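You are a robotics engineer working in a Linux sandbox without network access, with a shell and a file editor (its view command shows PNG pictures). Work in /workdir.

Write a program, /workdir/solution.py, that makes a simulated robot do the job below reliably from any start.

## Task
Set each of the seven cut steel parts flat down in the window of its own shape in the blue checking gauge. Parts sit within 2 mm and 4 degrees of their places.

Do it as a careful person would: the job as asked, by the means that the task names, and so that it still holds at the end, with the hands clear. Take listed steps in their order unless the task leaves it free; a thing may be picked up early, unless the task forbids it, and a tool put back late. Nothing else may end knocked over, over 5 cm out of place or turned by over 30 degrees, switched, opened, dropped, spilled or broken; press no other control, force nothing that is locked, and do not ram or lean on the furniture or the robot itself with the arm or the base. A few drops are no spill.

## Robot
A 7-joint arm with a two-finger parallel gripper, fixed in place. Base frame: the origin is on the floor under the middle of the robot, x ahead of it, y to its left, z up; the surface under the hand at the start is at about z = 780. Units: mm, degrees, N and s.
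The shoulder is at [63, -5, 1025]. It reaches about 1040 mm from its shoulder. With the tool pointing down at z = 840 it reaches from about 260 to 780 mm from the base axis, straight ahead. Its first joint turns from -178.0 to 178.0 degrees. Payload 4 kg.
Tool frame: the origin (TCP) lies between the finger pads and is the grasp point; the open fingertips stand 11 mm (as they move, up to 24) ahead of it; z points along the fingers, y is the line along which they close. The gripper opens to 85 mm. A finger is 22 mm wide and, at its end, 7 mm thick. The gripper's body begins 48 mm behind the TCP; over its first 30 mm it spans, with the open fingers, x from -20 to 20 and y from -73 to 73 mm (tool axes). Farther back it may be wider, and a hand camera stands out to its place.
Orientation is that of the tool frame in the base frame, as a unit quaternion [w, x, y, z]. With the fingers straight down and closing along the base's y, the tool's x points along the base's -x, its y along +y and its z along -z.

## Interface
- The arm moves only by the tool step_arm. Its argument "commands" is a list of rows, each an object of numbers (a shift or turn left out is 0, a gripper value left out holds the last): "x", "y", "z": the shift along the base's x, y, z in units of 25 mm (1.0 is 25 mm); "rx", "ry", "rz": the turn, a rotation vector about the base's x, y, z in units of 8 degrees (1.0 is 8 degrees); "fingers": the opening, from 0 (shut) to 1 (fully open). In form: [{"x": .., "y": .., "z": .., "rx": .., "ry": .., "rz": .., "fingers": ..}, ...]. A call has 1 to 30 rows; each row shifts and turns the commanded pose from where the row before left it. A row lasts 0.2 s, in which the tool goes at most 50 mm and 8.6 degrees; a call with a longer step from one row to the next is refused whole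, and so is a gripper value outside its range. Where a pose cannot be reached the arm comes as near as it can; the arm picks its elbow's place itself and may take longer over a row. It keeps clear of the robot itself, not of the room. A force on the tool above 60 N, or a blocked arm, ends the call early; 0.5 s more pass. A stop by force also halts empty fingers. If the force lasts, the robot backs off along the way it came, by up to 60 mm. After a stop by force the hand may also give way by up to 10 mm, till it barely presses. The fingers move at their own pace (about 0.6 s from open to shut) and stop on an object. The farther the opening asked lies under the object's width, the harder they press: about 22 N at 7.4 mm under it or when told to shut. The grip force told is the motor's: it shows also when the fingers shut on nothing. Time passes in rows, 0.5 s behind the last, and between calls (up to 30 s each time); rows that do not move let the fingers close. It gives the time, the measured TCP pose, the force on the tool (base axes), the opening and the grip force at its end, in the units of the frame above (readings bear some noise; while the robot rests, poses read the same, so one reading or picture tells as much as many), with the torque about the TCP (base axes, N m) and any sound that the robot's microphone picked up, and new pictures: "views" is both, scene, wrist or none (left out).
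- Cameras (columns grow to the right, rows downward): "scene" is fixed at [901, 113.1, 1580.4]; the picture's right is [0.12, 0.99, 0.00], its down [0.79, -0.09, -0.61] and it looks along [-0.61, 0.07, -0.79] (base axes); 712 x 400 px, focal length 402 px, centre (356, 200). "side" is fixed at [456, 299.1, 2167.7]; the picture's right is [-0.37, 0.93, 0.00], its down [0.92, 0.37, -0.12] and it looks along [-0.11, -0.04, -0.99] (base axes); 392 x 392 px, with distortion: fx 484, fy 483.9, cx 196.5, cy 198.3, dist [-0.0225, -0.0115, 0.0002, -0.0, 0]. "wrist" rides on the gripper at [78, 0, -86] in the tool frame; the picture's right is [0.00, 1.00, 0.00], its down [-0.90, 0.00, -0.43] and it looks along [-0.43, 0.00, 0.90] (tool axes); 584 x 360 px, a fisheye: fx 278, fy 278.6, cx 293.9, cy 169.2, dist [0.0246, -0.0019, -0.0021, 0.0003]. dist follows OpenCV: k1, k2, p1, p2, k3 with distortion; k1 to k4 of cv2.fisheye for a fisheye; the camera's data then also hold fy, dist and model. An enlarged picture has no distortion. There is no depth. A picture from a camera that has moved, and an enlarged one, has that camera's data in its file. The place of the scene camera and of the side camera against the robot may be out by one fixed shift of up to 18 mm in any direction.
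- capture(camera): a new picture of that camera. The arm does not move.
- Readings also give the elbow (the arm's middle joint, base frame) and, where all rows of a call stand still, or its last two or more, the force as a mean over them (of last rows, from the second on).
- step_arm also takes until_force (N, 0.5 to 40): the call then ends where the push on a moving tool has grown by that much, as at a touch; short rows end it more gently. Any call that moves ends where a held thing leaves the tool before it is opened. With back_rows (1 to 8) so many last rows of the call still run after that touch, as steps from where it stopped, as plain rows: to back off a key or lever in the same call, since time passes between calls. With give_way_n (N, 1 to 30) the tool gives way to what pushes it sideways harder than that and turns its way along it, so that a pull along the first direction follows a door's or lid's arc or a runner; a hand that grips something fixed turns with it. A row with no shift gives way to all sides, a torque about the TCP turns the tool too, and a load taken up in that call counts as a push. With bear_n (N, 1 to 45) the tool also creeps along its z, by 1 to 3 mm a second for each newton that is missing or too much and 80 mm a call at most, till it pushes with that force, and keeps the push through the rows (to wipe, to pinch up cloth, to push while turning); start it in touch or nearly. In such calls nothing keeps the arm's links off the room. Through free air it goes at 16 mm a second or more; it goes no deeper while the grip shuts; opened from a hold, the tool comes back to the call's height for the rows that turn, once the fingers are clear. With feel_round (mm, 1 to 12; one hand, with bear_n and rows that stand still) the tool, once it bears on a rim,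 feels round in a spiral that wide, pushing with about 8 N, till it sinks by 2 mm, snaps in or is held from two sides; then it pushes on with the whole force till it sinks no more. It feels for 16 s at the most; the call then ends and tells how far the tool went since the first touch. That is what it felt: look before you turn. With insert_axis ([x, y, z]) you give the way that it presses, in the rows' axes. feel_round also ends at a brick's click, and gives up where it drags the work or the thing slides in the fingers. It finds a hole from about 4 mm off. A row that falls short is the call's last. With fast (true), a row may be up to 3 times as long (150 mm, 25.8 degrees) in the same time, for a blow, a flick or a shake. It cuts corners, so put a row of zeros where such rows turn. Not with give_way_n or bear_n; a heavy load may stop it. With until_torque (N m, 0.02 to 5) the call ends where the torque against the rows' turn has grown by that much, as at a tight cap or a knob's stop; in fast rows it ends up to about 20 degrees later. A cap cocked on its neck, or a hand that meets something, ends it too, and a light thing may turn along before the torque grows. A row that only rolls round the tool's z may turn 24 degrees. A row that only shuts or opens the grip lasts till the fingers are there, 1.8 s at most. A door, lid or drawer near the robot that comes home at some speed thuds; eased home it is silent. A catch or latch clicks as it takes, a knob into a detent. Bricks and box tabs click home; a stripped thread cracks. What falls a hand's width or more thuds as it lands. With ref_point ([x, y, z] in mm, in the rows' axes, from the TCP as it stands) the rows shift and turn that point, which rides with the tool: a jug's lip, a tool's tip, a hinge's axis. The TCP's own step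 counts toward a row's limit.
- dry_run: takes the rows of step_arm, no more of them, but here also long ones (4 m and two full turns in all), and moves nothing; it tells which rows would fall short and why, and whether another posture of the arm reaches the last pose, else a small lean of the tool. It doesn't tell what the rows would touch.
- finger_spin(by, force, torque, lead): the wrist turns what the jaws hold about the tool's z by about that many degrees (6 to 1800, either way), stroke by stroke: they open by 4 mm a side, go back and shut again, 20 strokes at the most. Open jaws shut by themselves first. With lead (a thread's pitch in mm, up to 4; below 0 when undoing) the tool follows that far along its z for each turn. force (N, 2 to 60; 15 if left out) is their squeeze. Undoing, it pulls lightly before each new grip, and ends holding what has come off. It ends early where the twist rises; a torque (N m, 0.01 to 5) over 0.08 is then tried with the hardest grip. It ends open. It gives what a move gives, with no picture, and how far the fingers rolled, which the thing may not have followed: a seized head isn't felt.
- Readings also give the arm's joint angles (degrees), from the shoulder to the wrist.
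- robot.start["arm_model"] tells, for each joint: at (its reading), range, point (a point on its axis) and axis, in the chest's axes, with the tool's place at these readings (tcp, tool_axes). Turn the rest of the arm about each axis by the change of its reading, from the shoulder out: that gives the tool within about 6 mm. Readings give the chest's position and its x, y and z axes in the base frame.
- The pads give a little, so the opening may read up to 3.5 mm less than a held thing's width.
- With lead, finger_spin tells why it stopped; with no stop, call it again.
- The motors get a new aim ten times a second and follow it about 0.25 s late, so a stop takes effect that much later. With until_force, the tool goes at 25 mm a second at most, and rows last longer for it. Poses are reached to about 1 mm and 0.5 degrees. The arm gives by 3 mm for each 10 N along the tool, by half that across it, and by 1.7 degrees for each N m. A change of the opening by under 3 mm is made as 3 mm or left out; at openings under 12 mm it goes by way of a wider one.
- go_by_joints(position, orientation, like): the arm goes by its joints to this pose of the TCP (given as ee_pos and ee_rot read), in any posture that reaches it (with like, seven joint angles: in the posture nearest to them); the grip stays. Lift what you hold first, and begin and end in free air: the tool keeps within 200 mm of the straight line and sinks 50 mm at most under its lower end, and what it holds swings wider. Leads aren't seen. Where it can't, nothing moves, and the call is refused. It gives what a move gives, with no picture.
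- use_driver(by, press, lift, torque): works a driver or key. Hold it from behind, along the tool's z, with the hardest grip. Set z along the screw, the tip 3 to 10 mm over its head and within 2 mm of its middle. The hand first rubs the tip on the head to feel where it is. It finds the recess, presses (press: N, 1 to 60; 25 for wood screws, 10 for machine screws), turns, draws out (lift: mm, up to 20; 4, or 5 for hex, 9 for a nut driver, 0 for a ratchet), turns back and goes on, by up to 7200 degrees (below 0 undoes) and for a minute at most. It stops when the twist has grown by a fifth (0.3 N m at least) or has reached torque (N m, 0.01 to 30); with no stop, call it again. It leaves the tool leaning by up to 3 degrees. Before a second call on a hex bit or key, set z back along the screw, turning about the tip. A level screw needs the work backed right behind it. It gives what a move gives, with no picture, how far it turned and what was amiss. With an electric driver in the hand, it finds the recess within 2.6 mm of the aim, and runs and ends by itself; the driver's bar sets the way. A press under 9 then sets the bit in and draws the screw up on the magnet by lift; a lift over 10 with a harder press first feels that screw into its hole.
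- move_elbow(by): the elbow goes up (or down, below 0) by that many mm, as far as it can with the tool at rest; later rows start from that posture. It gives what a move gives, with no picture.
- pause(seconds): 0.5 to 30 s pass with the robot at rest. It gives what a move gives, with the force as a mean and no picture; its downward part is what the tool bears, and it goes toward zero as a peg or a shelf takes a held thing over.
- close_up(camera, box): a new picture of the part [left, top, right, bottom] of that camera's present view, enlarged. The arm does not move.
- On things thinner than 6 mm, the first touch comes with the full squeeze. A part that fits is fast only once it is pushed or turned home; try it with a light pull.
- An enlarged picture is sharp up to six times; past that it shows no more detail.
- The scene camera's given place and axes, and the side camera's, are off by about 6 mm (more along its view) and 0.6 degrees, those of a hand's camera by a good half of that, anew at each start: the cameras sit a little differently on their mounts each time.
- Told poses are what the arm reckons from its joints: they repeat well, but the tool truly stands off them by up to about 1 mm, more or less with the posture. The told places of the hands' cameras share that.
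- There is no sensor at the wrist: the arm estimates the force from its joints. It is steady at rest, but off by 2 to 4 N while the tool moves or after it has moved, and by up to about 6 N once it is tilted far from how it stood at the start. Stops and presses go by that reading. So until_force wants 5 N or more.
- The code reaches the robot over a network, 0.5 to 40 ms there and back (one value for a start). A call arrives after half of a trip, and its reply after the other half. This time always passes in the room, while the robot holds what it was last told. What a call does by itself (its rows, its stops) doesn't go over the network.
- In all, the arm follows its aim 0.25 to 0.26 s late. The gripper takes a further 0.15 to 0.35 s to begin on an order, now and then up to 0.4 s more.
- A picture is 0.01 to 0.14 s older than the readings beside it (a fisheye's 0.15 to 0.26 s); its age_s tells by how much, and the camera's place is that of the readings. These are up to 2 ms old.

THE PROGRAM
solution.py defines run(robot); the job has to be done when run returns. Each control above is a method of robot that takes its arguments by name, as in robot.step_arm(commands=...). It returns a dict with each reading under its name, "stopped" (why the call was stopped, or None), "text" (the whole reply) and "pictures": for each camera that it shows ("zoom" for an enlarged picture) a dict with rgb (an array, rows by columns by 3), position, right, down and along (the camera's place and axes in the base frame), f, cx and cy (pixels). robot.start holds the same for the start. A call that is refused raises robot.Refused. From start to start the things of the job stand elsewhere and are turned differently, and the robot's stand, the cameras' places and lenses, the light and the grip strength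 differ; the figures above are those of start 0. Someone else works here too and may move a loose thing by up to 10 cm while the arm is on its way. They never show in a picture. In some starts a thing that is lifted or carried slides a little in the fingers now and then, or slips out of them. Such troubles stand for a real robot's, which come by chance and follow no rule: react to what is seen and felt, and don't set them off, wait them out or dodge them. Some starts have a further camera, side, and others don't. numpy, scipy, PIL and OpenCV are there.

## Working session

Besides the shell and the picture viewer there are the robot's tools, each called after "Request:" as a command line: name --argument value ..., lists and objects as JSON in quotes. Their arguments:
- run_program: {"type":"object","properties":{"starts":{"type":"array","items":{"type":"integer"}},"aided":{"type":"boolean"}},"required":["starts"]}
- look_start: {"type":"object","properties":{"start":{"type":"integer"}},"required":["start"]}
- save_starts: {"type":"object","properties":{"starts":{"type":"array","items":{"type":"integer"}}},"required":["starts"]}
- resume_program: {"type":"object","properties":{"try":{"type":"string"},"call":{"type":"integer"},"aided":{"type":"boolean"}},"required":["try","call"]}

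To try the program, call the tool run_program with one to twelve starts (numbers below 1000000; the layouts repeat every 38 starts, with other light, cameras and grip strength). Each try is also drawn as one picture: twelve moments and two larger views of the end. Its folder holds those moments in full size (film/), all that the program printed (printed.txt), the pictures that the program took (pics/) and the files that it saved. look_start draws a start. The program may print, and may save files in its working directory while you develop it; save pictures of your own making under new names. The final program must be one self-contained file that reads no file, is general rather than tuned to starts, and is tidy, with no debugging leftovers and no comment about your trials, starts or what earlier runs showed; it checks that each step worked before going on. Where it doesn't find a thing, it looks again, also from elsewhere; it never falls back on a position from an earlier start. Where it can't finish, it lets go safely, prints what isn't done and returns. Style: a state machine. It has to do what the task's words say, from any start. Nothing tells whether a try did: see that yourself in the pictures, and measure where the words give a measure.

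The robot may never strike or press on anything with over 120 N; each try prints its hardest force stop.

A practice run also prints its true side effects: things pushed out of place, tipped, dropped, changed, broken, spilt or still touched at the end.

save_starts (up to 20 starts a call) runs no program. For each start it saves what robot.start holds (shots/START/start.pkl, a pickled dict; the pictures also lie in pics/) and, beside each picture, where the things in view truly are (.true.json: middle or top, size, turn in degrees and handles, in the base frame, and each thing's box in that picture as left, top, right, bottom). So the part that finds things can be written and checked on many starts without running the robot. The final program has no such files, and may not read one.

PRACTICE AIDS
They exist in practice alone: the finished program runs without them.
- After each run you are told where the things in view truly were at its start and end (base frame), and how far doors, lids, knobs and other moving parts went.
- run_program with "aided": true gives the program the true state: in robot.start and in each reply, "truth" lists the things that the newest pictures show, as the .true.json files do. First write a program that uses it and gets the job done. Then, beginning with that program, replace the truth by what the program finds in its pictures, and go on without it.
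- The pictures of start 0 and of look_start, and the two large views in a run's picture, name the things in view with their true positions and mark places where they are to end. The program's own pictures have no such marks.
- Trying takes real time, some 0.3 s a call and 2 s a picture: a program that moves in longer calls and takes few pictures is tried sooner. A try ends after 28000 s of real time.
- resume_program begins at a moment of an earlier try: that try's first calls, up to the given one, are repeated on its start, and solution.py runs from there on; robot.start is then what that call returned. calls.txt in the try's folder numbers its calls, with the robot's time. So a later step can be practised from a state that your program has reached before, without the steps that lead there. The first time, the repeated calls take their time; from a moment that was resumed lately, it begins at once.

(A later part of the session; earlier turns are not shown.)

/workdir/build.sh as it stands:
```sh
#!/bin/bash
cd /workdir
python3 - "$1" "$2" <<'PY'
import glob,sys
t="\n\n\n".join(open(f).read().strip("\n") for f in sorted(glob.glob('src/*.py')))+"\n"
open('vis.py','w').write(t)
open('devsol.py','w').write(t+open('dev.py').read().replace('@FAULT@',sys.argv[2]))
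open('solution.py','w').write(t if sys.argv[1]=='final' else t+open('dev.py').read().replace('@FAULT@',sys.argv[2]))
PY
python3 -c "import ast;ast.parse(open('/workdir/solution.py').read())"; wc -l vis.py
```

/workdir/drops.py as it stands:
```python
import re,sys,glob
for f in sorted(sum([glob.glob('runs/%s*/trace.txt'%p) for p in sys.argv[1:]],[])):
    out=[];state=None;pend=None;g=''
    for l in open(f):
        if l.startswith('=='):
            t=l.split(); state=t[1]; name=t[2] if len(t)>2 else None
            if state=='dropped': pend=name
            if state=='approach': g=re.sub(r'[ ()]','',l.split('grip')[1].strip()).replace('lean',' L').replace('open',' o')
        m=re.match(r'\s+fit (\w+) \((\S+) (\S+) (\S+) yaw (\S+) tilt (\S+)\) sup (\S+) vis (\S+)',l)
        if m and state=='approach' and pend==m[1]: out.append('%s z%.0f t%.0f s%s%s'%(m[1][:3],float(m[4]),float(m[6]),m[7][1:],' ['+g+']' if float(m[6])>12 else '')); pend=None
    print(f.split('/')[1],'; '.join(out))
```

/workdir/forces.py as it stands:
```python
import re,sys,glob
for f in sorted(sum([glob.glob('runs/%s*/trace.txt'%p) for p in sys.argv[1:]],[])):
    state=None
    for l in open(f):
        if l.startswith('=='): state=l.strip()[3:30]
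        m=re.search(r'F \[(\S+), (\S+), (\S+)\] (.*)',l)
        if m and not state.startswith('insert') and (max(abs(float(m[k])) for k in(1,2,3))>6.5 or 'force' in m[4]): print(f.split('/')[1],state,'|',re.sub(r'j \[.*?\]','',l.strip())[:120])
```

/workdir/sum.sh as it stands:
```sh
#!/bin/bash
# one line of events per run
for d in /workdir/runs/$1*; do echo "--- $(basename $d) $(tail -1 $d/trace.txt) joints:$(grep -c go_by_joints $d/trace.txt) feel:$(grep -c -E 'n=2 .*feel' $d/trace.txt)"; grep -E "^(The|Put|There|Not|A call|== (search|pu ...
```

Request:
run_program --starts '[74,69]'

```text
start 74: the program ran to its end; ended at 305 s after 183 calls; force stops 0; side effects: none; picture: runs/015_start74/film.png
truly, at the start (base frame, mm): cut lug middle [536.0, 54.0, 795.0], turned -1.0 degrees; cut gusset middle [171.0, 449.0, 795.0], turned 41.0 degrees; cut angle middle [644.0, 145.0, 795.0], turned -39.0 degrees; cut tee middle [342.0, 472.0, 795.0], turned 47.0 degrees; cut flange middle [690.0, 86.0, 795.0], turned -49.0 degrees; cut link middle [228.0, 380.0, 795.0], turned 121.0 degrees; cut fork middle [263.0, 535.0, 795.0], turned 180.0 degrees; wide parts board middle [239.0, 447.0, 782.0], turned -49.0 degrees; checking gauge middle [442.0, 258.0, 792.0], turned -45.0 degrees; wire brush middle [455.0, 499.0, 794.0], turned 128.0 degrees
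truly, at the end (base frame, mm): cut lug middle [400.0, 364.0, 803.0], turned 135.0 degrees; cut gusset middle [455.0, 311.0, 803.0], turned -45.0 degrees; cut angle middle [411.0, 227.0, 803.0], turned 45.0 degrees; cut tee middle [479.0, 159.0, 803.0], turned -155.0 degrees; cut flange middle [343.0, 295.0, 803.0], turned 15.0 degrees; cut link middle [500.0, 262.0, 803.0], turned -60.0 degrees; cut fork middle [549.0, 216.0, 803.0], turned -45.0 degrees; checking gauge middle [442.0, 258.0, 792.0], turned -45.0 degrees; wide parts board middle [239.0, 447.0, 782.0], turned -49.0 degrees; wire brush middle [455.0, 499.0, 794.0], turned 128.0 degrees; sanding block middle [636.0, 311.0, 795.0], turned -53.0 degrees; narrow parts board middle [635.0, 82.0, 782.0], turned -43.0 degrees; marker pen middle [760.0, 180.0, 789.0], turned -33.0 degrees; near right strap middle [719.0, 536.0, 805.0], turned to -0.0 degrees (shut 0.0, open 50.0); near right strap nut middle [746.0, 535.0, 812.0], turned -45.0 degrees; spanner middle [255.0, 707.0, 784.0], turned -39.0 degrees
truly, parts that move: near right strap turns from 0 (shut) to 50 (open) degrees: -0 at the start, -0 to -0 on the way, -0 at the end; near left strap turns from 0 (shut) to 50 (open) degrees: 0 at the start, 0 to 0 on the way, 0 at the end
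Putting the lug down.
The lug is in its window.
The flange is in its window.
The angle is in its window.
The link is in its window.
The gusset is in its window.
The tee is in its window.
The fork is in its window.
All parts are in the gauge.

start 69: the program ran to its end; ended at 390 s after 225 calls; force stops 0; side effects: none; picture: runs/015_start69/film.png
truly, at the start (base frame, mm): cut lug middle [603.0, 94.0, 795.0], turned -94.0 degrees; cut gusset middle [156.0, 571.0, 795.0], turned -6.0 degrees; cut angle middle [657.0, 237.0, 795.0], turned -44.0 degrees; cut tee middle [310.0, 573.0, 795.0], turned 48.0 degrees; cut flange middle [739.0, 258.0, 794.0], turned 48.0 degrees; cut link middle [229.0, 478.0, 795.0], turned -43.0 degrees; cut fork middle [263.0, 690.0, 795.0], turned -171.0 degrees; checking gauge middle [442.0, 400.0, 792.0], turned -45.0 degrees; wide parts board middle [243.0, 596.0, 782.0], turned -43.0 degrees
truly, at the end (base frame, mm): cut lug middle [400.0, 507.0, 803.0], turned 135.0 degrees; cut gusset middle [454.0, 452.0, 803.0], turned -44.0 degrees; cut angle middle [411.0, 369.0, 803.0], turned 45.0 degrees; cut tee middle [479.0, 300.0, 803.0], turned -155.0 degrees; cut flange middle [343.0, 436.0, 803.0], turned -165.0 degrees; cut link middle [500.0, 404.0, 803.0], turned -60.0 degrees; cut fork middle [549.0, 358.0, 803.0], turned -45.0 degrees; checking gauge middle [442.0, 400.0, 792.0], turned -45.0 degrees; wide parts board middle [243.0, 596.0, 782.0], turned -43.0 degrees; wire brush middle [455.0, 641.0, 794.0], turned 128.0 degrees; sanding block middle [636.0, 453.0, 795.0], turned -53.0 degrees; narrow parts board middle [625.0, 214.0, 782.0], turned -44.0 degrees; near right strap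 middle [719.0, 678.0, 805.0], turned to -0.0 degrees (shut 0.0, open 50.0); marker pen middle [760.0, 322.0, 789.0], turned -33.0 degrees; near right strap nut middle [746.0, 677.0, 812.0], turned -45.0 degrees; spanner middle [254.0, 849.0, 784.0], turned -39.0 degrees
truly, parts that move: near right strap turns from 0 (shut) to 50 (open) degrees: -0 at the start, -0 to -0 on the way, -0 at the end; near left strap turns from 0 (shut) to 50 (open) degrees: 0 at the start, 0 to 0 on the way, 0 at the end
Putting the lug down.
The lug is in its window.
The link is in its window.
The gauge is not where it was.
Putting the gusset down.
The gusset is in its window.
The angle is in its window.
The tee is in its window.
Putting the fork down.
The fork is in its window.
The flange is in its window.
All parts are in the gauge.
```

```bash
cd /workdir && awk '/== put_down fork/{p=1} p{print; n++} n>14{exit}' runs/015_start69/trace.txt | cut -c1-170; ./build.sh dev none
```

```text
== put_down fork 
Putting the fork down.
   #176 step_arm n=18 t=319 pos [677.2, 224.8, 857.8] j [20, 62, 8, 39, -12, 84, -43] w 46.1 F [-2.8, -0.8, -3.5] stopped in row 7: the force on the tool changed by as mu
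   #177 step_arm n=5 t=321 pos [677.5, 224.8, 858.8] j [20, 62, 8, 39, -12, 85, -43] w 54.7 F [-2.3, 0.1, 0.9] 
   #178 step_arm n=7 t=323 pos [677.5, 225.0, 903.1] j [19, 61, 8, 33, -12, 91, -44] w 54.7 F [-0.5, -0.1, -1.3] 
== choose fork 
== inspect fork 
   #179 step_arm n=11 t=326 pos [631.7, 222.1, 922.4] j [21, 47, 0, 57, 0, 76, 0] w 85.1 F [-2.4, -0.5, -1.6] 
   #180 close_up
      fit flange (740.6 259.7 804.9 yaw -131.9 tilt 11.0) sup 0.97 vis 0.58
      fit fork (660.8 234.8 843.3 yaw -115.1 tilt 2.1) sup 0.17 vis 1.00
      found fork (682.7 222.4 806.9 yaw -120.0 tilt 2.9) sup 0.97 vis 1.00 0.1s
== plan fork 
== approach fork grip ((0, 16, 0, 46), 0) lean 18 open 54
   #181 step_arm n=12 t=329 pos [694.9, 216.3, 881.3] j [32, 52, 18, 59, -2, 61, -51] w 54.4 F [-2.6, 1.4, 0.5] 
1348 vis.py
```

Request:
run_program --starts '[76,78,79,80,82,83,84,86,87,88,89,90]'

```text
start 76: the program ran to its end; ended at 245 s after 158 calls; force stops 0; side effects: none; picture: runs/016_start76/film.png
truly, at the start (base frame, mm): cut lug middle [559.0, 123.0, 795.0], turned -143.0 degrees; cut gusset middle [112.0, 462.0, 795.0], turned 20.0 degrees; cut angle middle [563.0, 5.0, 795.0], turned 154.0 degrees; cut tee middle [280.0, 496.0, 795.0], turned -50.0 degrees; cut flange middle [632.0, 66.0, 795.0], turned 124.0 degrees; cut link middle [185.0, 402.0, 795.0], turned 132.0 degrees; cut fork middle [190.0, 559.0, 795.0], turned 0.0 degrees; narrow parts board middle [622.0, 96.0, 782.0], turned -52.0 degrees; checking gauge middle [406.0, 294.0, 792.0], turned -45.0 degrees; tape measure middle [739.0, 25.0, 813.0], turned 35.0 degrees; sanding block middle [601.0, 347.0, 795.0], turned -53.0 degrees; marker pen middle [725.0, 216.0, 789.0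], turned -33.0 degrees
truly, at the end (base frame, mm): cut lug middle [365.0, 400.0, 803.0], turned 135.0 degrees; cut gusset middle [420.0, 346.0, 803.0], turned -45.0 degrees; cut angle middle [376.0, 262.0, 803.0], turned 45.0 degrees; cut tee middle [443.0, 195.0, 803.0], turned -155.0 degrees; cut flange middle [308.0, 330.0, 803.0], turned -165.0 degrees; cut link middle [464.0, 298.0, 803.0], turned -60.0 degrees; cut fork middle [514.0, 252.0, 803.0], turned -45.0 degrees; checking gauge middle [406.0, 294.0, 792.0], turned -45.0 degrees; wide parts board middle [214.0, 488.0, 782.0], turned -45.0 degrees; wire brush middle [420.0, 535.0, 794.0], turned 128.0 degrees; sanding block middle [601.0, 347.0, 795.0], turned -53.0 degrees; narrow parts board middle [622.0, 96.0, 782.0], turned -52.0 degrees; near right strap middle [683.0, 572.0, 805.0], turned to -0.0 degrees (shut 0.0, open 50.0); marker pen middle [725.0, 216.0, 789.0], turned -33.0 degrees; near right strap nut middle [710.0, 571.0, 812.0], turned -45.0 degrees; spanner middle [219.0, 743.0, 784.0], turned -39.0 degrees
truly, parts that move: near right strap turns from 0 (shut) to 50 (open) degrees: -0 at the start, -0 to -0 on the way, -0 at the end; near left strap turns from 0 (shut) to 50 (open) degrees: 0 at the start, 0 to 0 on the way, 0 at the end
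The lug is in its window.
The fork is in its window.
The flange is in its window.
The gusset is in its window.
The tee is in its window.
The angle is in its window.
The link is in its window.
All parts are in the gauge.

start 78: the program ran to its end; ended at 303 s after 194 calls; force stops 0; side effects: none; picture: runs/016_start78/film.png
truly, at the start (base frame, mm): cut lug middle [575.0, 167.0, 795.0], turned -138.0 degrees; cut gusset middle [180.0, 551.0, 795.0], turned 167.0 degrees; cut angle middle [667.0, 248.0, 795.0], turned -41.0 degrees; cut tee middle [369.0, 577.0, 795.0], turned 114.0 degrees; cut flange middle [720.0, 155.0, 795.0], turned -41.0 degrees; cut link middle [250.0, 498.0, 795.0], turned 119.0 degrees; cut fork middle [266.0, 606.0, 795.0], turned -61.0 degrees; narrow parts board middle [656.0, 186.0, 782.0], turned -45.0 degrees; tape measure middle [810.0, 96.0, 813.0], turned 35.0 degrees; checking gauge middle [477.0, 364.0, 792.0], turned -45.0 degrees
truly, at the end (base frame, mm): cut lug middle [435.0, 470.0, 803.0], turned 135.0 degrees; cut gusset middle [490.0, 417.0, 803.0], turned -45.0 degrees; cut angle middle [446.0, 334.0, 803.0], turned 45.0 degrees; cut tee middle [514.0, 266.0, 803.0], turned -155.0 degrees; cut flange middle [379.0, 401.0, 803.0], turned 15.0 degrees; cut link middle [536.0, 369.0, 803.0], turned -60.0 degrees; cut fork middle [584.0, 322.0, 803.0], turned -45.0 degrees; checking gauge middle [477.0, 364.0, 792.0], turned -45.0 degrees; wire brush middle [491.0, 605.0, 794.0], turned 128.0 degrees; wide parts board middle [263.0, 564.0, 782.0], turned -51.0 degrees; sanding block middle [672.0, 417.0, 795.0], turned -53.0 degrees; narrow parts board middle [656.0, 186.0,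 782.0], turned -45.0 degrees; marker pen middle [795.0, 287.0, 789.0], turned -33.0 degrees; near right strap middle [754.0, 643.0, 805.0], turned to -0.0 degrees (shut 0.0, open 50.0); near right strap nut middle [781.0, 642.0, 812.0], turned -45.0 degrees; spanner middle [290.0, 814.0, 784.0], turned -39.0 degrees
truly, parts that move: near right strap turns from 0 (shut) to 50 (open) degrees: -0 at the start, -0 to -0 on the way, -0 at the end; near left strap turns from 0 (shut) to 50 (open) degrees: 0 at the start, 0 to 0 on the way, 0 at the end
The lug has slipped from the fingers.
The lug has slipped from the fingers.
The lug is in its window.
The fork is in its window.
The flange has slipped from the fingers.
The flange is in its window.
The angle is in its window.
The tee has slipped from the fingers.
The tee is in its window.
The gusset is in its window.
The link is in its window.
All parts are in the gauge.

start 79: the program ran to its end; ended at 256 s after 162 calls; force stops 0; side effects: none; picture: runs/016_start79/film.png
truly, at the start (base frame, mm): cut lug middle [555.0, 52.0, 795.0], turned 143.0 degrees; cut gusset middle [80.0, 511.0, 795.0], turned -164.0 degrees; cut angle middle [541.0, 173.0, 795.0], turned -124.0 degrees; cut tee middle [284.0, 530.0, 795.0], turned 135.0 degrees; cut flange middle [667.0, 157.0, 795.0], turned 35.0 degrees; cut link middle [155.0, 413.0, 795.0], turned 51.0 degrees; cut fork middle [218.0, 608.0, 795.0], turned 169.0 degrees; wide parts board middle [184.0, 516.0, 782.0], turned -45.0 degrees; checking gauge middle [371.0, 329.0, 792.0], turned -45.0 degrees
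truly, at the end (base frame, mm): cut lug middle [329.0, 435.0, 803.0], turned 135.0 degrees; cut gusset middle [383.0, 382.0, 803.0], turned -45.0 degrees; cut angle middle [340.0, 298.0, 803.0], turned 45.0 degrees; cut tee middle [408.0, 230.0, 803.0], turned -155.0 degrees; cut flange middle [273.0, 365.0, 803.0], turned -165.0 degrees; cut link middle [430.0, 334.0, 803.0], turned -60.0 degrees; cut fork middle [478.0, 288.0, 803.0], turned -45.0 degrees; checking gauge middle [371.0, 329.0, 792.0], turned -45.0 degrees; wide parts board middle [184.0, 516.0, 782.0], turned -45.0 degrees; wire brush middle [385.0, 570.0, 794.0], turned 128.0 degrees; sanding block middle [566.0, 382.0, 795.0], turned -53.0 degrees; narrow parts board middle [577.0, 138.0, 782.0], turned -37.0 degrees; near right strap middle [648.0, 607.0, 805.0], turned to -0.0 degrees (shut 0.0, open 50.0); marker pen middle [689.0, 251.0, 789.0], turned -33.0 degrees; near right strap nut middle [675.0, 606.0, 812.0], turned -45.0 degrees; spanner middle [184.0, 778.0, 784.0], turned -39.0 degrees
truly, parts that move: near right strap turns from 0 (shut) to 50 (open) degrees: -0 at the start, -0 to -0 on the way, -0 at the end; near left strap turns from 0 (shut) to 50 (open) degrees: 0 at the start, 0 to 0 on the way, 0 at the end
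The lug is in its window.
The link is in its window.
The tee is in its window.
The flange has slipped from the fingers.
The flange is in its window.
The angle is in its window.
The gusset is in its window.
The fork is in its window.
All parts are in the gauge.

start 80: the program ran to its end; ended at 246 s after 161 calls; force stops 0; side effects: none; picture: runs/016_start80/film.png
truly, at the start (base frame, mm): cut lug middle [618.0, -9.0, 795.0], turned 112.0 degrees; cut gusset middle [191.0, 462.0, 795.0], turned 36.0 degrees; cut angle middle [670.0, 122.0, 795.0], turned -40.0 degrees; cut tee middle [325.0, 451.0, 795.0], turned -59.0 degrees; cut flange middle [742.0, 89.0, 795.0], turned 45.0 degrees; cut link middle [242.0, 388.0, 795.0], turned 116.0 degrees; cut fork middle [275.0, 518.0, 795.0], turned -46.0 degrees; checking gauge middle [442.0, 258.0, 792.0], turned -45.0 degrees; sanding block middle [636.0, 311.0, 795.0], turned -53.0 degrees; wide parts board middle [258.0, 454.0, 782.0], turned -54.0 degrees; wire brush middle [455.0, 499.0, 794.0], turned 128.0 degrees
truly, at the end (base frame, mm): cut lug middle [400.0, 364.0, 803.0], turned 135.0 degrees; cut gusset middle [455.0, 311.0, 803.0], turned -45.0 degrees; cut angle middle [411.0, 227.0, 803.0], turned 45.0 degrees; cut tee middle [478.0, 160.0, 803.0], turned -155.0 degrees; cut flange middle [343.0, 295.0, 803.0], turned -165.0 degrees; cut link middle [500.0, 263.0, 803.0], turned -60.0 degrees; cut fork middle [549.0, 216.0, 803.0], turned -45.0 degrees; checking gauge middle [442.0, 258.0, 792.0], turned -45.0 degrees; wide parts board middle [258.0, 454.0, 782.0], turned -54.0 degrees; wire brush middle [455.0, 499.0, 794.0], turned 128.0 degrees; sanding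 block middle [636.0, 311.0, 795.0], turned -53.0 degrees; narrow parts board middle [660.0, 60.0, 782.0], turned -44.0 degrees; near right strap middle [719.0, 537.0, 805.0], turned to -0.0 degrees (shut 0.0, open 50.0); marker pen middle [760.0, 181.0, 789.0], turned -33.0 degrees; near right strap nut middle [746.0, 536.0, 812.0], turned -45.0 degrees; spanner middle [255.0, 707.0, 784.0], turned -39.0 degrees
truly, parts that move: near right strap turns from 0 (shut) to 50 (open) degrees: -0 at the start, -0 to -0 on the way, -0 at the end; near left strap turns from 0 (shut) to 50 (open) degrees: 0 at the start, 0 to 0 on the way, 0 at the end
The lug is in its window.
The fork is in its window.
The flange is in its window.
The tee is in its window.
The angle is in its window.
The link is in its window.
The gusset is in its window.
All parts are in the gauge.

start 82: the program ran to its end; ended at 241 s after 159 calls; force stops 0; side effects: none; picture: runs/016_start82/film.png
truly, at the start (base frame, mm): cut lug middle [497.0, 154.0, 795.0], turned -11.0 degrees; cut gusset middle [124.0, 538.0, 795.0], turned 38.0 degrees; cut angle middle [574.0, 256.0, 795.0], turned -52.0 degrees; cut tee middle [299.0, 556.0, 795.0], turned -52.0 degrees; cut flange middle [676.0, 161.0, 794.0], turned 110.0 degrees; cut link middle [217.0, 504.0, 795.0], turned -171.0 degrees; cut fork middle [236.0, 652.0, 795.0], turned 19.0 degrees; narrow parts board middle [585.0, 185.0, 782.0], turned -45.0 degrees; tape measure middle [739.0, 96.0, 813.0], turned 35.0 degrees
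truly, at the end (base frame, mm): cut lug middle [365.0, 471.0, 803.0], turned 135.0 degrees; cut gusset middle [419.0, 417.0, 803.0], turned -45.0 degrees; cut angle middle [375.0, 334.0, 803.0], turned 45.0 degrees; cut tee middle [443.0, 266.0, 803.0], turned -155.0 degrees; cut flange middle [308.0, 401.0, 803.0], turned -165.0 degrees; cut link middle [465.0, 369.0, 803.0], turned -60.0 degrees; cut fork middle [513.0, 323.0, 803.0], turned -45.0 degrees; checking gauge middle [406.0, 364.0, 792.0], turned -45.0 degrees; wide parts board middle [232.0, 552.0, 782.0], turned -47.0 degrees; wire brush middle [420.0, 605.0, 794.0], turned 128.0 degrees; sanding block middle [601.0, 417.0, 795.0], turned -53.0 degrees; narrow parts board middle [585.0, 185.0, 782.0], turned -45.0 degrees; near right strap middle [683.0, 643.0, 805.0], turned to -0.0 degrees (shut 0.0, open 50.0); marker pen middle [725.0, 287.0, 789.0], turned -33.0 degrees; near right strap nut middle [710.0, 642.0, 812.0], turned -45.0 degrees; spanner middle [219.0, 813.0, 784.0], turned -39.0 degrees
truly, parts that move: near right strap turns from 0 (shut) to 50 (open) degrees: -0 at the start, -0 to -0 on the way, -0 at the end; near left strap turns from 0 (shut) to 50 (open) degrees: 0 at the start, 0 to 0 on the way, 0 at the end
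The lug is in its window.
The fork is in its window.
The flange is in its window.
The angle is in its window.
The gusset is in its window.
The tee is in its window.
The link is in its window.
All parts are in the gauge.

start 83: the program ran to its end; ended at 242 s after 158 calls; force stops 0; side effects: none; picture: runs/016_start83/film.png
truly, at the start (base frame, mm): cut lug middle [556.0, 95.0, 795.0], turned 57.0 degrees; cut gusset middle [126.0, 564.0, 795.0], turned 26.0 degrees; cut angle middle [613.0, 265.0, 795.0], turned -21.0 degrees; cut tee middle [310.0, 563.0, 795.0], turned -118.0 degrees; cut flange middle [627.0, 149.0, 795.0], turned 179.0 degrees; cut link middle [203.0, 474.0, 795.0], turned 129.0 degrees; cut fork middle [207.0, 609.0, 795.0], turned -33.0 degrees; tape measure middle [739.0, 96.0, 813.0], turned 35.0 degrees; narrow parts board middle [590.0, 170.0, 782.0], turned -39.0 degrees
truly, at the end (base frame, mm): cut lug middle [365.0, 471.0, 803.0], turned 135.0 degrees; cut gusset middle [419.0, 417.0, 803.0], turned -45.0 degrees; cut angle middle [376.0, 333.0, 803.0], turned 45.0 degrees; cut tee middle [444.0, 265.0, 803.0], turned -155.0 degrees; cut flange middle [308.0, 401.0, 803.0], turned -165.0 degrees; cut link middle [465.0, 368.0, 803.0], turned -60.0 degrees; cut fork middle [514.0, 323.0, 803.0], turned -45.0 degrees; checking gauge middle [406.0, 364.0, 792.0], turned -45.0 degrees; wide parts board middle [204.0, 542.0, 782.0], turned -41.0 degrees; wire brush middle [420.0, 605.0, 794.0], turned 128.0 degrees; sanding block middle [601.0, 417.0, 795.0], turned -53.0 degrees; narrow parts board middle [590.0, 170.0, 782.0], turned -39.0 degrees; near right strap middle [683.0, 643.0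, 805.0], turned to -0.0 degrees (shut 0.0, open 50.0); marker pen middle [725.0, 287.0, 789.0], turned -33.0 degrees; near right strap nut middle [710.0, 642.0, 812.0], turned -45.0 degrees; spanner middle [219.0, 813.0, 784.0], turned -39.0 degrees
truly, parts that move: near right strap turns from 0 (shut) to 50 (open) degrees: -0 at the start, -0 to -0 on the way, -0 at the end; near left strap turns from 0 (shut) to 50 (open) degrees: 0 at the start, 0 to 0 on the way, 0 at the end
The lug is in its window.
The fork is in its window.
The gusset is in its window.
The flange is in its window.
The angle is in its window.
The link is in its window.
The tee is in its window.
All parts are in the gauge.

start 84: the program ran to its end; ended at 273 s after 172 calls; force stops 0; side effects: none; picture: runs/016_start84/film.png
truly, at the start (base frame, mm): cut lug middle [578.0, 114.0, 795.0], turned 65.0 degrees; cut gusset middle [126.0, 486.0, 795.0], turned 168.0 degrees; cut angle middle [626.0, 207.0, 795.0], turned -75.0 degrees; cut tee middle [303.0, 522.0, 795.0], turned -55.0 degrees; cut flange middle [731.0, 155.0, 795.0], turned -17.0 degrees; cut link middle [224.0, 454.0, 795.0], turned 120.0 degrees; cut fork middle [265.0, 624.0, 795.0], turned -83.0 degrees; checking gauge middle [442.0, 329.0, 792.0], turned -45.0 degrees; wide parts board middle [236.0, 521.0, 782.0], turned -50.0 degrees; sanding block middle [636.0, 382.0, 795.0], turned -53.0 degrees; wire brush middle [455.0, 570.0, 794.0], turned 128.0 degrees; narrow parts board middle [643.0, 163.0, 782.0], turned -46.0 degrees
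truly, at the end (base frame, mm): cut lug middle [400.0, 436.0, 803.0], turned 135.0 degrees; cut gusset middle [455.0, 381.0, 803.0], turned -46.0 degrees; cut angle middle [411.0, 298.0, 803.0], turned 46.0 degrees; cut tee middle [479.0, 230.0, 803.0], turned -155.0 degrees; cut flange middle [343.0, 366.0, 803.0], turned 15.0 degrees; cut link middle [500.0, 333.0, 803.0], turned -60.0 degrees; cut fork middle [549.0, 287.0, 803.0], turned -45.0 degrees; checking gauge middle [442.0, 329.0, 792.0], turned -45.0 degrees; wide parts board middle [236.0, 521.0, 782.0], turned -50.0 degrees; wire brush middle [455.0, 570.0, 794.0], turned 128.0 degrees; sanding block middle [636.0, 382.0, 795.0], turned -53.0 degrees; narrow parts board middle [643.0, 163.0, 782.0], turned -46.0 degrees; near right strap middle [719.0, 607.0, 805.0], turned to -0.0 degrees (shut 0.0, open 50.0); marker pen middle [760.0, 251.0, 789.0], turned -33.0 degrees; near right strap nut middle [746.0, 606.0, 812.0], turned -45.0 degrees; spanner middle [255.0, 778.0, 784.0], turned -39.0 degrees
truly, parts that move: near right strap turns from 0 (shut) to 50 (open) degrees: -0 at the start, -0 to -0 on the way, -0 at the end; near left strap turns from 0 (shut) to 50 (open) degrees: 0 at the start, 0 to 0 on the way, 0 at the end
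The lug is in its window.
The fork has slipped from the fingers.
The fork is in its window.
The angle is in its window.
The flange is in its window.
The tee is in its window.
The link is in its window.
The gusset is in its window.
All parts are in the gauge.

start 86: the program ran to its end; ended at 243 s after 156 calls; force stops 0; side effects: none; picture: runs/016_start86/film.png
truly, at the start (base frame, mm): cut lug middle [672.0, 46.0, 795.0], turned 143.0 degrees; cut gusset middle [190.0, 493.0, 795.0], turned 168.0 degrees; cut angle middle [713.0, 219.0, 795.0], turned -37.0 degrees; cut tee middle [411.0, 551.0, 795.0], turned -136.0 degrees; cut flange middle [762.0, 162.0, 795.0], turned -47.0 degrees; cut link middle [287.0, 435.0, 795.0], turned 173.0 degrees; cut fork middle [339.0, 634.0, 795.0], turned -154.0 degrees; checking gauge middle [513.0, 329.0, 792.0], turned -45.0 degrees; wide parts board middle [324.0, 523.0, 782.0], turned -41.0 degrees; wire brush middle [526.0, 570.0, 794.0], turned 128.0 degrees
truly, at the end (base frame, mm): cut lug middle [471.0, 436.0, 803.0], turned 135.0 degrees; cut gusset middle [525.0, 381.0, 803.0], turned -45.0 degrees; cut angle middle [482.0, 298.0, 803.0], turned 45.0 degrees; cut tee middle [550.0, 230.0, 803.0], turned -155.0 degrees; cut flange middle [414.0, 366.0, 803.0], turned 15.0 degrees; cut link middle [571.0, 333.0, 803.0], turned -60.0 degrees; cut fork middle [620.0, 287.0, 803.0], turned -45.0 degrees; checking gauge middle [513.0, 329.0, 792.0], turned -45.0 degrees; wide parts board middle [324.0, 523.0, 782.0], turned -41.0 degrees; wire brush middle [526.0, 570.0, 794.0], turned 128.0 degrees; sanding block middle [707.0, 382.0, 795.0], turned -53.0 degrees; narrow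 parts board middle [707.0, 156.0, 782.0], turned -41.0 degrees; marker pen middle [831.0, 251.0, 789.0], turned -33.0 degrees; near right strap middle [790.0, 607.0, 805.0], turned to -0.0 degrees (shut 0.0, open 50.0); near right strap nut middle [817.0, 606.0, 812.0], turned -45.0 degrees; spanner middle [326.0, 778.0, 784.0], turned -39.0 degrees
truly, parts that move: near right strap turns from 0 (shut) to 50 (open) degrees: -0 at the start, -0 to -0 on the way, -0 at the end; near left strap turns from 0 (shut) to 50 (open) degrees: 0 at the start, 0 to 0 on the way, 0 at the end
The lug is in its window.
The tee is in its window.
The gusset is in its window.
The angle is in its window.
The fork is in its window.
The flange is in its window.
The link is in its window.
All parts are in the gauge.

start 87: the program ran to its end; ended at 235 s after 160 calls; force stops 0; side effects: none; picture: runs/016_start87/film.png
truly, at the start (base frame, mm): cut lug middle [627.0, 77.0, 795.0], turned 122.0 degrees; cut gusset middle [187.0, 506.0, 795.0], turned -58.0 degrees; cut angle middle [607.0, 184.0, 795.0], turned -79.0 degrees; cut tee middle [358.0, 607.0, 795.0], turned -48.0 degrees; cut flange middle [753.0, 200.0, 795.0], turned -88.0 degrees; cut link middle [293.0, 460.0, 795.0], turned -33.0 degrees; cut fork middle [299.0, 662.0, 795.0], turned 109.0 degrees; checking gauge middle [477.0, 364.0, 792.0], turned -45.0 degrees; narrow parts board middle [668.0, 174.0, 782.0], turned -44.0 degrees
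truly, at the end (base frame, mm): cut lug middle [435.0, 470.0, 803.0], turned 135.0 degrees; cut gusset middle [490.0, 417.0, 803.0], turned -45.0 degrees; cut angle middle [447.0, 333.0, 803.0], turned 45.0 degrees; cut tee middle [513.0, 266.0, 803.0], turned -155.0 degrees; cut flange middle [378.0, 401.0, 803.0], turned 15.0 degrees; cut link middle [536.0, 369.0, 803.0], turned -60.0 degrees; cut fork middle [584.0, 323.0, 803.0], turned -45.0 degrees; checking gauge middle [477.0, 364.0, 792.0], turned -45.0 degrees; wire brush middle [491.0, 605.0, 794.0], turned 128.0 degrees; wide parts board middle [281.0, 567.0, 782.0], turned -39.0 degrees; sanding block middle [672.0, 417.0, 795.0], turned -53.0 degrees; narrow parts board middle [668.0, 174.0, 782.0], turned -44.0 degrees; marker pen middle [795.0, 287.0, 789.0], turned -33.0 degrees; near right strap middle [754.0, 643.0, 805.0], turned to -0.0 degrees (shut 0.0, open 50.0); near right strap nut middle [781.0, 642.0, 812.0], turned -45.0 degrees; spanner middle [290.0, 814.0, 784.0], turned -39.0 degrees
truly, parts that move: near right strap turns from 0 (shut) to 50 (open) degrees: -0 at the start, -0 to -0 on the way, -0 at the end; near left strap turns from 0 (shut) to 50 (open) degrees: 0 at the start, 0 to 0 on the way, 0 at the end
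The lug is in its window.
The link is in its window.
The gusset is in its window.
The angle is in its window.
The tee is in its window.
The flange is in its window.
The fork is in its window.
All parts are in the gauge.

start 88: the program ran to its end; ended at 237 s after 161 calls; force stops 0; side effects: none; picture: runs/016_start88/film.png
truly, at the start (base frame, mm): cut lug middle [488.0, 143.0, 795.0], turned 113.0 degrees; cut gusset middle [151.0, 549.0, 795.0], turned 45.0 degrees; cut angle middle [641.0, 246.0, 795.0], turned 76.0 degrees; cut tee middle [286.0, 559.0, 795.0], turned -50.0 degrees; cut flange middle [660.0, 147.0, 794.0], turned 126.0 degrees; cut link middle [200.0, 470.0, 795.0], turned 5.0 degrees; cut fork middle [214.0, 657.0, 795.0], turned -27.0 degrees; checking gauge middle [407.0, 364.0, 792.0], turned -45.0 degrees; narrow parts board middle [582.0, 183.0, 782.0], turned -48.0 degrees; sanding block middle [601.0, 417.0, 795.0], turned -53.0 degrees; marker pen middle [725.0, 286.0, 789.0], turned -33.0 degrees; tape measure middle [739.0, 95.0, 813.0], turned 35.0 degrees; wire brush middle [420.0, 605.0, 794.0], turned 128.0 degrees; wide parts board middle [219.0, 552.0, 782.0], turned -45.0 degrees
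truly, at the end (base frame, mm): cut lug middle [365.0, 470.0, 803.0], turned 135.0 degrees; cut gusset middle [419.0, 416.0, 803.0], turned -45.0 degrees; cut angle middle [376.0, 334.0, 803.0], turned 45.0 degrees; cut tee middle [443.0, 266.0, 803.0], turned -155.0 degrees; cut flange middle [308.0, 401.0, 803.0], turned -165.0 degrees; cut link middle [465.0, 368.0, 803.0], turned -60.0 degrees; cut fork middle [513.0, 323.0, 803.0], turned -45.0 degrees; checking gauge middle [407.0, 364.0, 792.0], turned -45.0 degrees; wide parts board middle [219.0, 552.0, 782.0], turned -45.0 degrees; wire brush middle [420.0, 605.0, 794.0], turned 128.0 degrees; sanding block middle [601.0, 417.0, 795.0], turned -53.0 degrees; narrow parts board middle [582.0, 183.0, 782.0], turned -48.0 degrees; marker pen middle [725.0, 286.0, 789.0], turned -33.0 degrees; near right strap middle [684.0, 642.0, 805.0], turned to -0.0 degrees (shut 0.0, open 50.0); near right strap nut middle [711.0, 641.0, 812.0], turned -45.0 degrees; spanner middle [219.0, 813.0, 784.0], turned -39.0 degrees
truly, parts that move: near right strap turns from 0 (shut) to 50 (open) degrees: -0 at the start, -0 to -0 on the way, -0 at the end; near left strap turns from 0 (shut) to 50 (open) degrees: 0 at the start, 0 to 0 on the way, 0 at the end
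The lug is in its window.
The fork is in its window.
The link is in its window.
The flange is in its window.
The angle is in its window.
The tee is in its window.
The gusset is in its window.
All parts are in the gauge.

start 89: the program ran to its end; ended at 251 s after 165 calls; force stops 0; side effects: none; picture: runs/016_start89/film.png
truly, at the start (base frame, mm): cut lug middle [604.0, 171.0, 795.0], turned 67.0 degrees; cut gusset middle [194.0, 597.0, 795.0], turned -17.0 degrees; cut angle middle [615.0, 268.0, 795.0], turned -148.0 degrees; cut tee middle [364.0, 623.0, 795.0], turned 79.0 degrees; cut flange middle [726.0, 238.0, 795.0], turned 61.0 degrees; cut link middle [293.0, 546.0, 795.0], turned 16.0 degrees; cut fork middle [308.0, 683.0, 795.0], turned 141.0 degrees; wide parts board middle [296.0, 628.0, 782.0], turned -40.0 degrees; checking gauge middle [477.0, 435.0, 792.0], turned -45.0 degrees
truly, at the end (base frame, mm): cut lug middle [436.0, 541.0, 803.0], turned 135.0 degrees; cut gusset middle [490.0, 487.0, 803.0], turned -45.0 degrees; cut angle middle [446.0, 404.0, 803.0], turned 45.0 degrees; cut tee middle [514.0, 336.0, 803.0], turned -155.0 degrees; cut flange middle [379.0, 472.0, 803.0], turned -165.0 degrees; cut link middle [536.0, 439.0, 803.0], turned -60.0 degrees; cut fork middle [584.0, 394.0, 803.0], turned -45.0 degrees; checking gauge middle [477.0, 435.0, 792.0], turned -45.0 degrees; wide parts board middle [296.0, 628.0, 782.0], turned -40.0 degrees; wire brush middle [491.0, 676.0, 794.0], turned 128.0 degrees; sanding block middle [672.0, 488.0, 795.0], turned -53.0 degrees; narrow parts board middle [665.0, 248.0, 782.0], turned -45.0 degrees; marker pen middle [795.0, 357.0, 789.0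], turned -33.0 degrees; near right strap middle [754.0, 713.0, 805.0], turned to -0.0 degrees (shut 0.0, open 50.0); near right strap nut middle [781.0, 712.0, 812.0], turned -45.0 degrees; spanner middle [290.0, 884.0, 784.0], turned -39.0 degrees
truly, parts that move: near right strap turns from 0 (shut) to 50 (open) degrees: -0 at the start, -0 to -0 on the way, -0 at the end; near left strap turns from 0 (shut) to 50 (open) degrees: 0 at the start, 0 to 0 on the way, 0 at the end
The lug is in its window.
The link has slipped from the fingers.
The link is in its window.
The gusset is in its window.
The tee is in its window.
The angle is in its window.
The flange is in its window.
The fork is in its window.
All parts are in the gauge.

start 90: the program ran to its end; ended at 282 s after 178 calls; force stops 0; side effects: none; picture: runs/016_start90/film.png
truly, at the start (base frame, mm): cut lug middle [561.0, 35.0, 795.0], turned 34.0 degrees; cut gusset middle [166.0, 434.0, 795.0], turned 48.0 degrees; cut angle middle [641.0, 154.0, 795.0], turned -150.0 degrees; cut tee middle [323.0, 469.0, 795.0], turned 153.0 degrees; cut flange middle [728.0, 81.0, 795.0], turned 140.0 degrees; cut link middle [231.0, 372.0, 795.0], turned 128.0 degrees; cut fork middle [238.0, 507.0, 795.0], turned -34.0 degrees; narrow parts board middle [630.0, 66.0, 782.0], turned -38.0 degrees; checking gauge middle [442.0, 258.0, 792.0], turned -45.0 degrees; tape measure middle [774.0, -11.0, 813.0], turned 35.0 degrees; marker pen middle [760.0, 180.0, 789.0], turned -33.0 degrees
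truly, at the end (base frame, mm): cut lug middle [400.0, 365.0, 803.0], turned 135.0 degrees; cut gusset middle [455.0, 311.0, 803.0], turned -45.0 degrees; cut angle middle [411.0, 227.0, 803.0], turned 45.0 degrees; cut tee middle [479.0, 159.0, 803.0], turned -155.0 degrees; cut flange middle [343.0, 294.0, 803.0], turned -165.0 degrees; cut link middle [500.0, 263.0, 803.0], turned -60.0 degrees; cut fork middle [549.0, 216.0, 803.0], turned -45.0 degrees; checking gauge middle [442.0, 258.0, 792.0], turned -45.0 degrees; wide parts board middle [234.0, 440.0, 782.0], turned -42.0 degrees; wire brush middle [455.0, 499.0, 794.0], turned 128.0 degrees; sanding block middle [636.0, 311.0, 795.0], turned -53.0 degrees; narrow parts board middle [630.0, 66.0, 782.0], turned -38.0 degrees; near right strap middle [719.0, 536.0, 805.0], turned to -0.0 degrees (shut 0.0, open 50.0); marker pen middle [760.0, 180.0, 789.0], turned -33.0 degrees; near right strap nut middle [746.0, 535.0, 812.0], turned -45.0 degrees; spanner middle [255.0, 707.0, 784.0], turned -39.0 degrees
truly, parts that move: near right strap turns from 0 (shut) to 50 (open) degrees: -0 at the start, -0 to -0 on the way, -0 at the end; near left strap turns from 0 (shut) to 50 (open) degrees: 0 at the start, 0 to 0 on the way, 0 at the end
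The lug has slipped from the fingers.
The lug has slipped from the fingers.
The lug is in its window.
The fork is in its window.
The tee is in its window.
The flange is in its window.
The gusset is in its window.
The angle is in its window.
The link is in its window.
All parts are in the gauge.
```

```bash
cd /workdir; python3 drops.py 016 2>&1 | cut -c1-200 | head -60; python3 forces.py 016 | tail -15; ./sum.sh 016 | grep -v slipped
```

```text
016_start76 
016_start78 lug z819 t0 s.96; lug z819 t0 s.97; fla z819 t0 s.96; tee z805 t0 s.98
016_start79 fla z805 t0 s.96
016_start80 
016_start82 
016_start83 
016_start84 for z819 t0 s.99
016_start86 
016_start87 
016_start88 
016_start89 lin z821 t10 s.99
016_start90 lug z805 t0 s.98; lug z805 t0 s.99
016_start82 lift lug | #25 step_arm n=6 t=50 pos [496.5, 150.6, 856.4]  w 46.0 F [-0.8, 1.1, -8.9]
016_start82 lift tee | #124 step_arm n=6 t=191 pos [294.5, 554.3, 859.8]  w 22.0 F [-1.5, 2.4, -6.9]
--- 016_start76 cpu 10 s, calls 158 joints:1 feel:0
--- 016_start78 cpu 11 s, calls 194 joints:1 feel:0
--- 016_start79 cpu 11 s, calls 162 joints:0 feel:0
--- 016_start80 cpu 9 s, calls 161 joints:1 feel:0
--- 016_start82 cpu 9 s, calls 159 joints:1 feel:0
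--- 016_start83 cpu 9 s, calls 158 joints:0 feel:0
--- 016_start84 cpu 10 s, calls 172 joints:1 feel:0
--- 016_start86 cpu 10 s, calls 156 joints:2 feel:0
--- 016_start87 cpu 9 s, calls 160 joints:1 feel:0
--- 016_start88 cpu 10 s, calls 161 joints:0 feel:0
--- 016_start89 cpu 10 s, calls 165 joints:1 feel:0
--- 016_start90 cpu 10 s, calls 178 joints:1 feel:0
```

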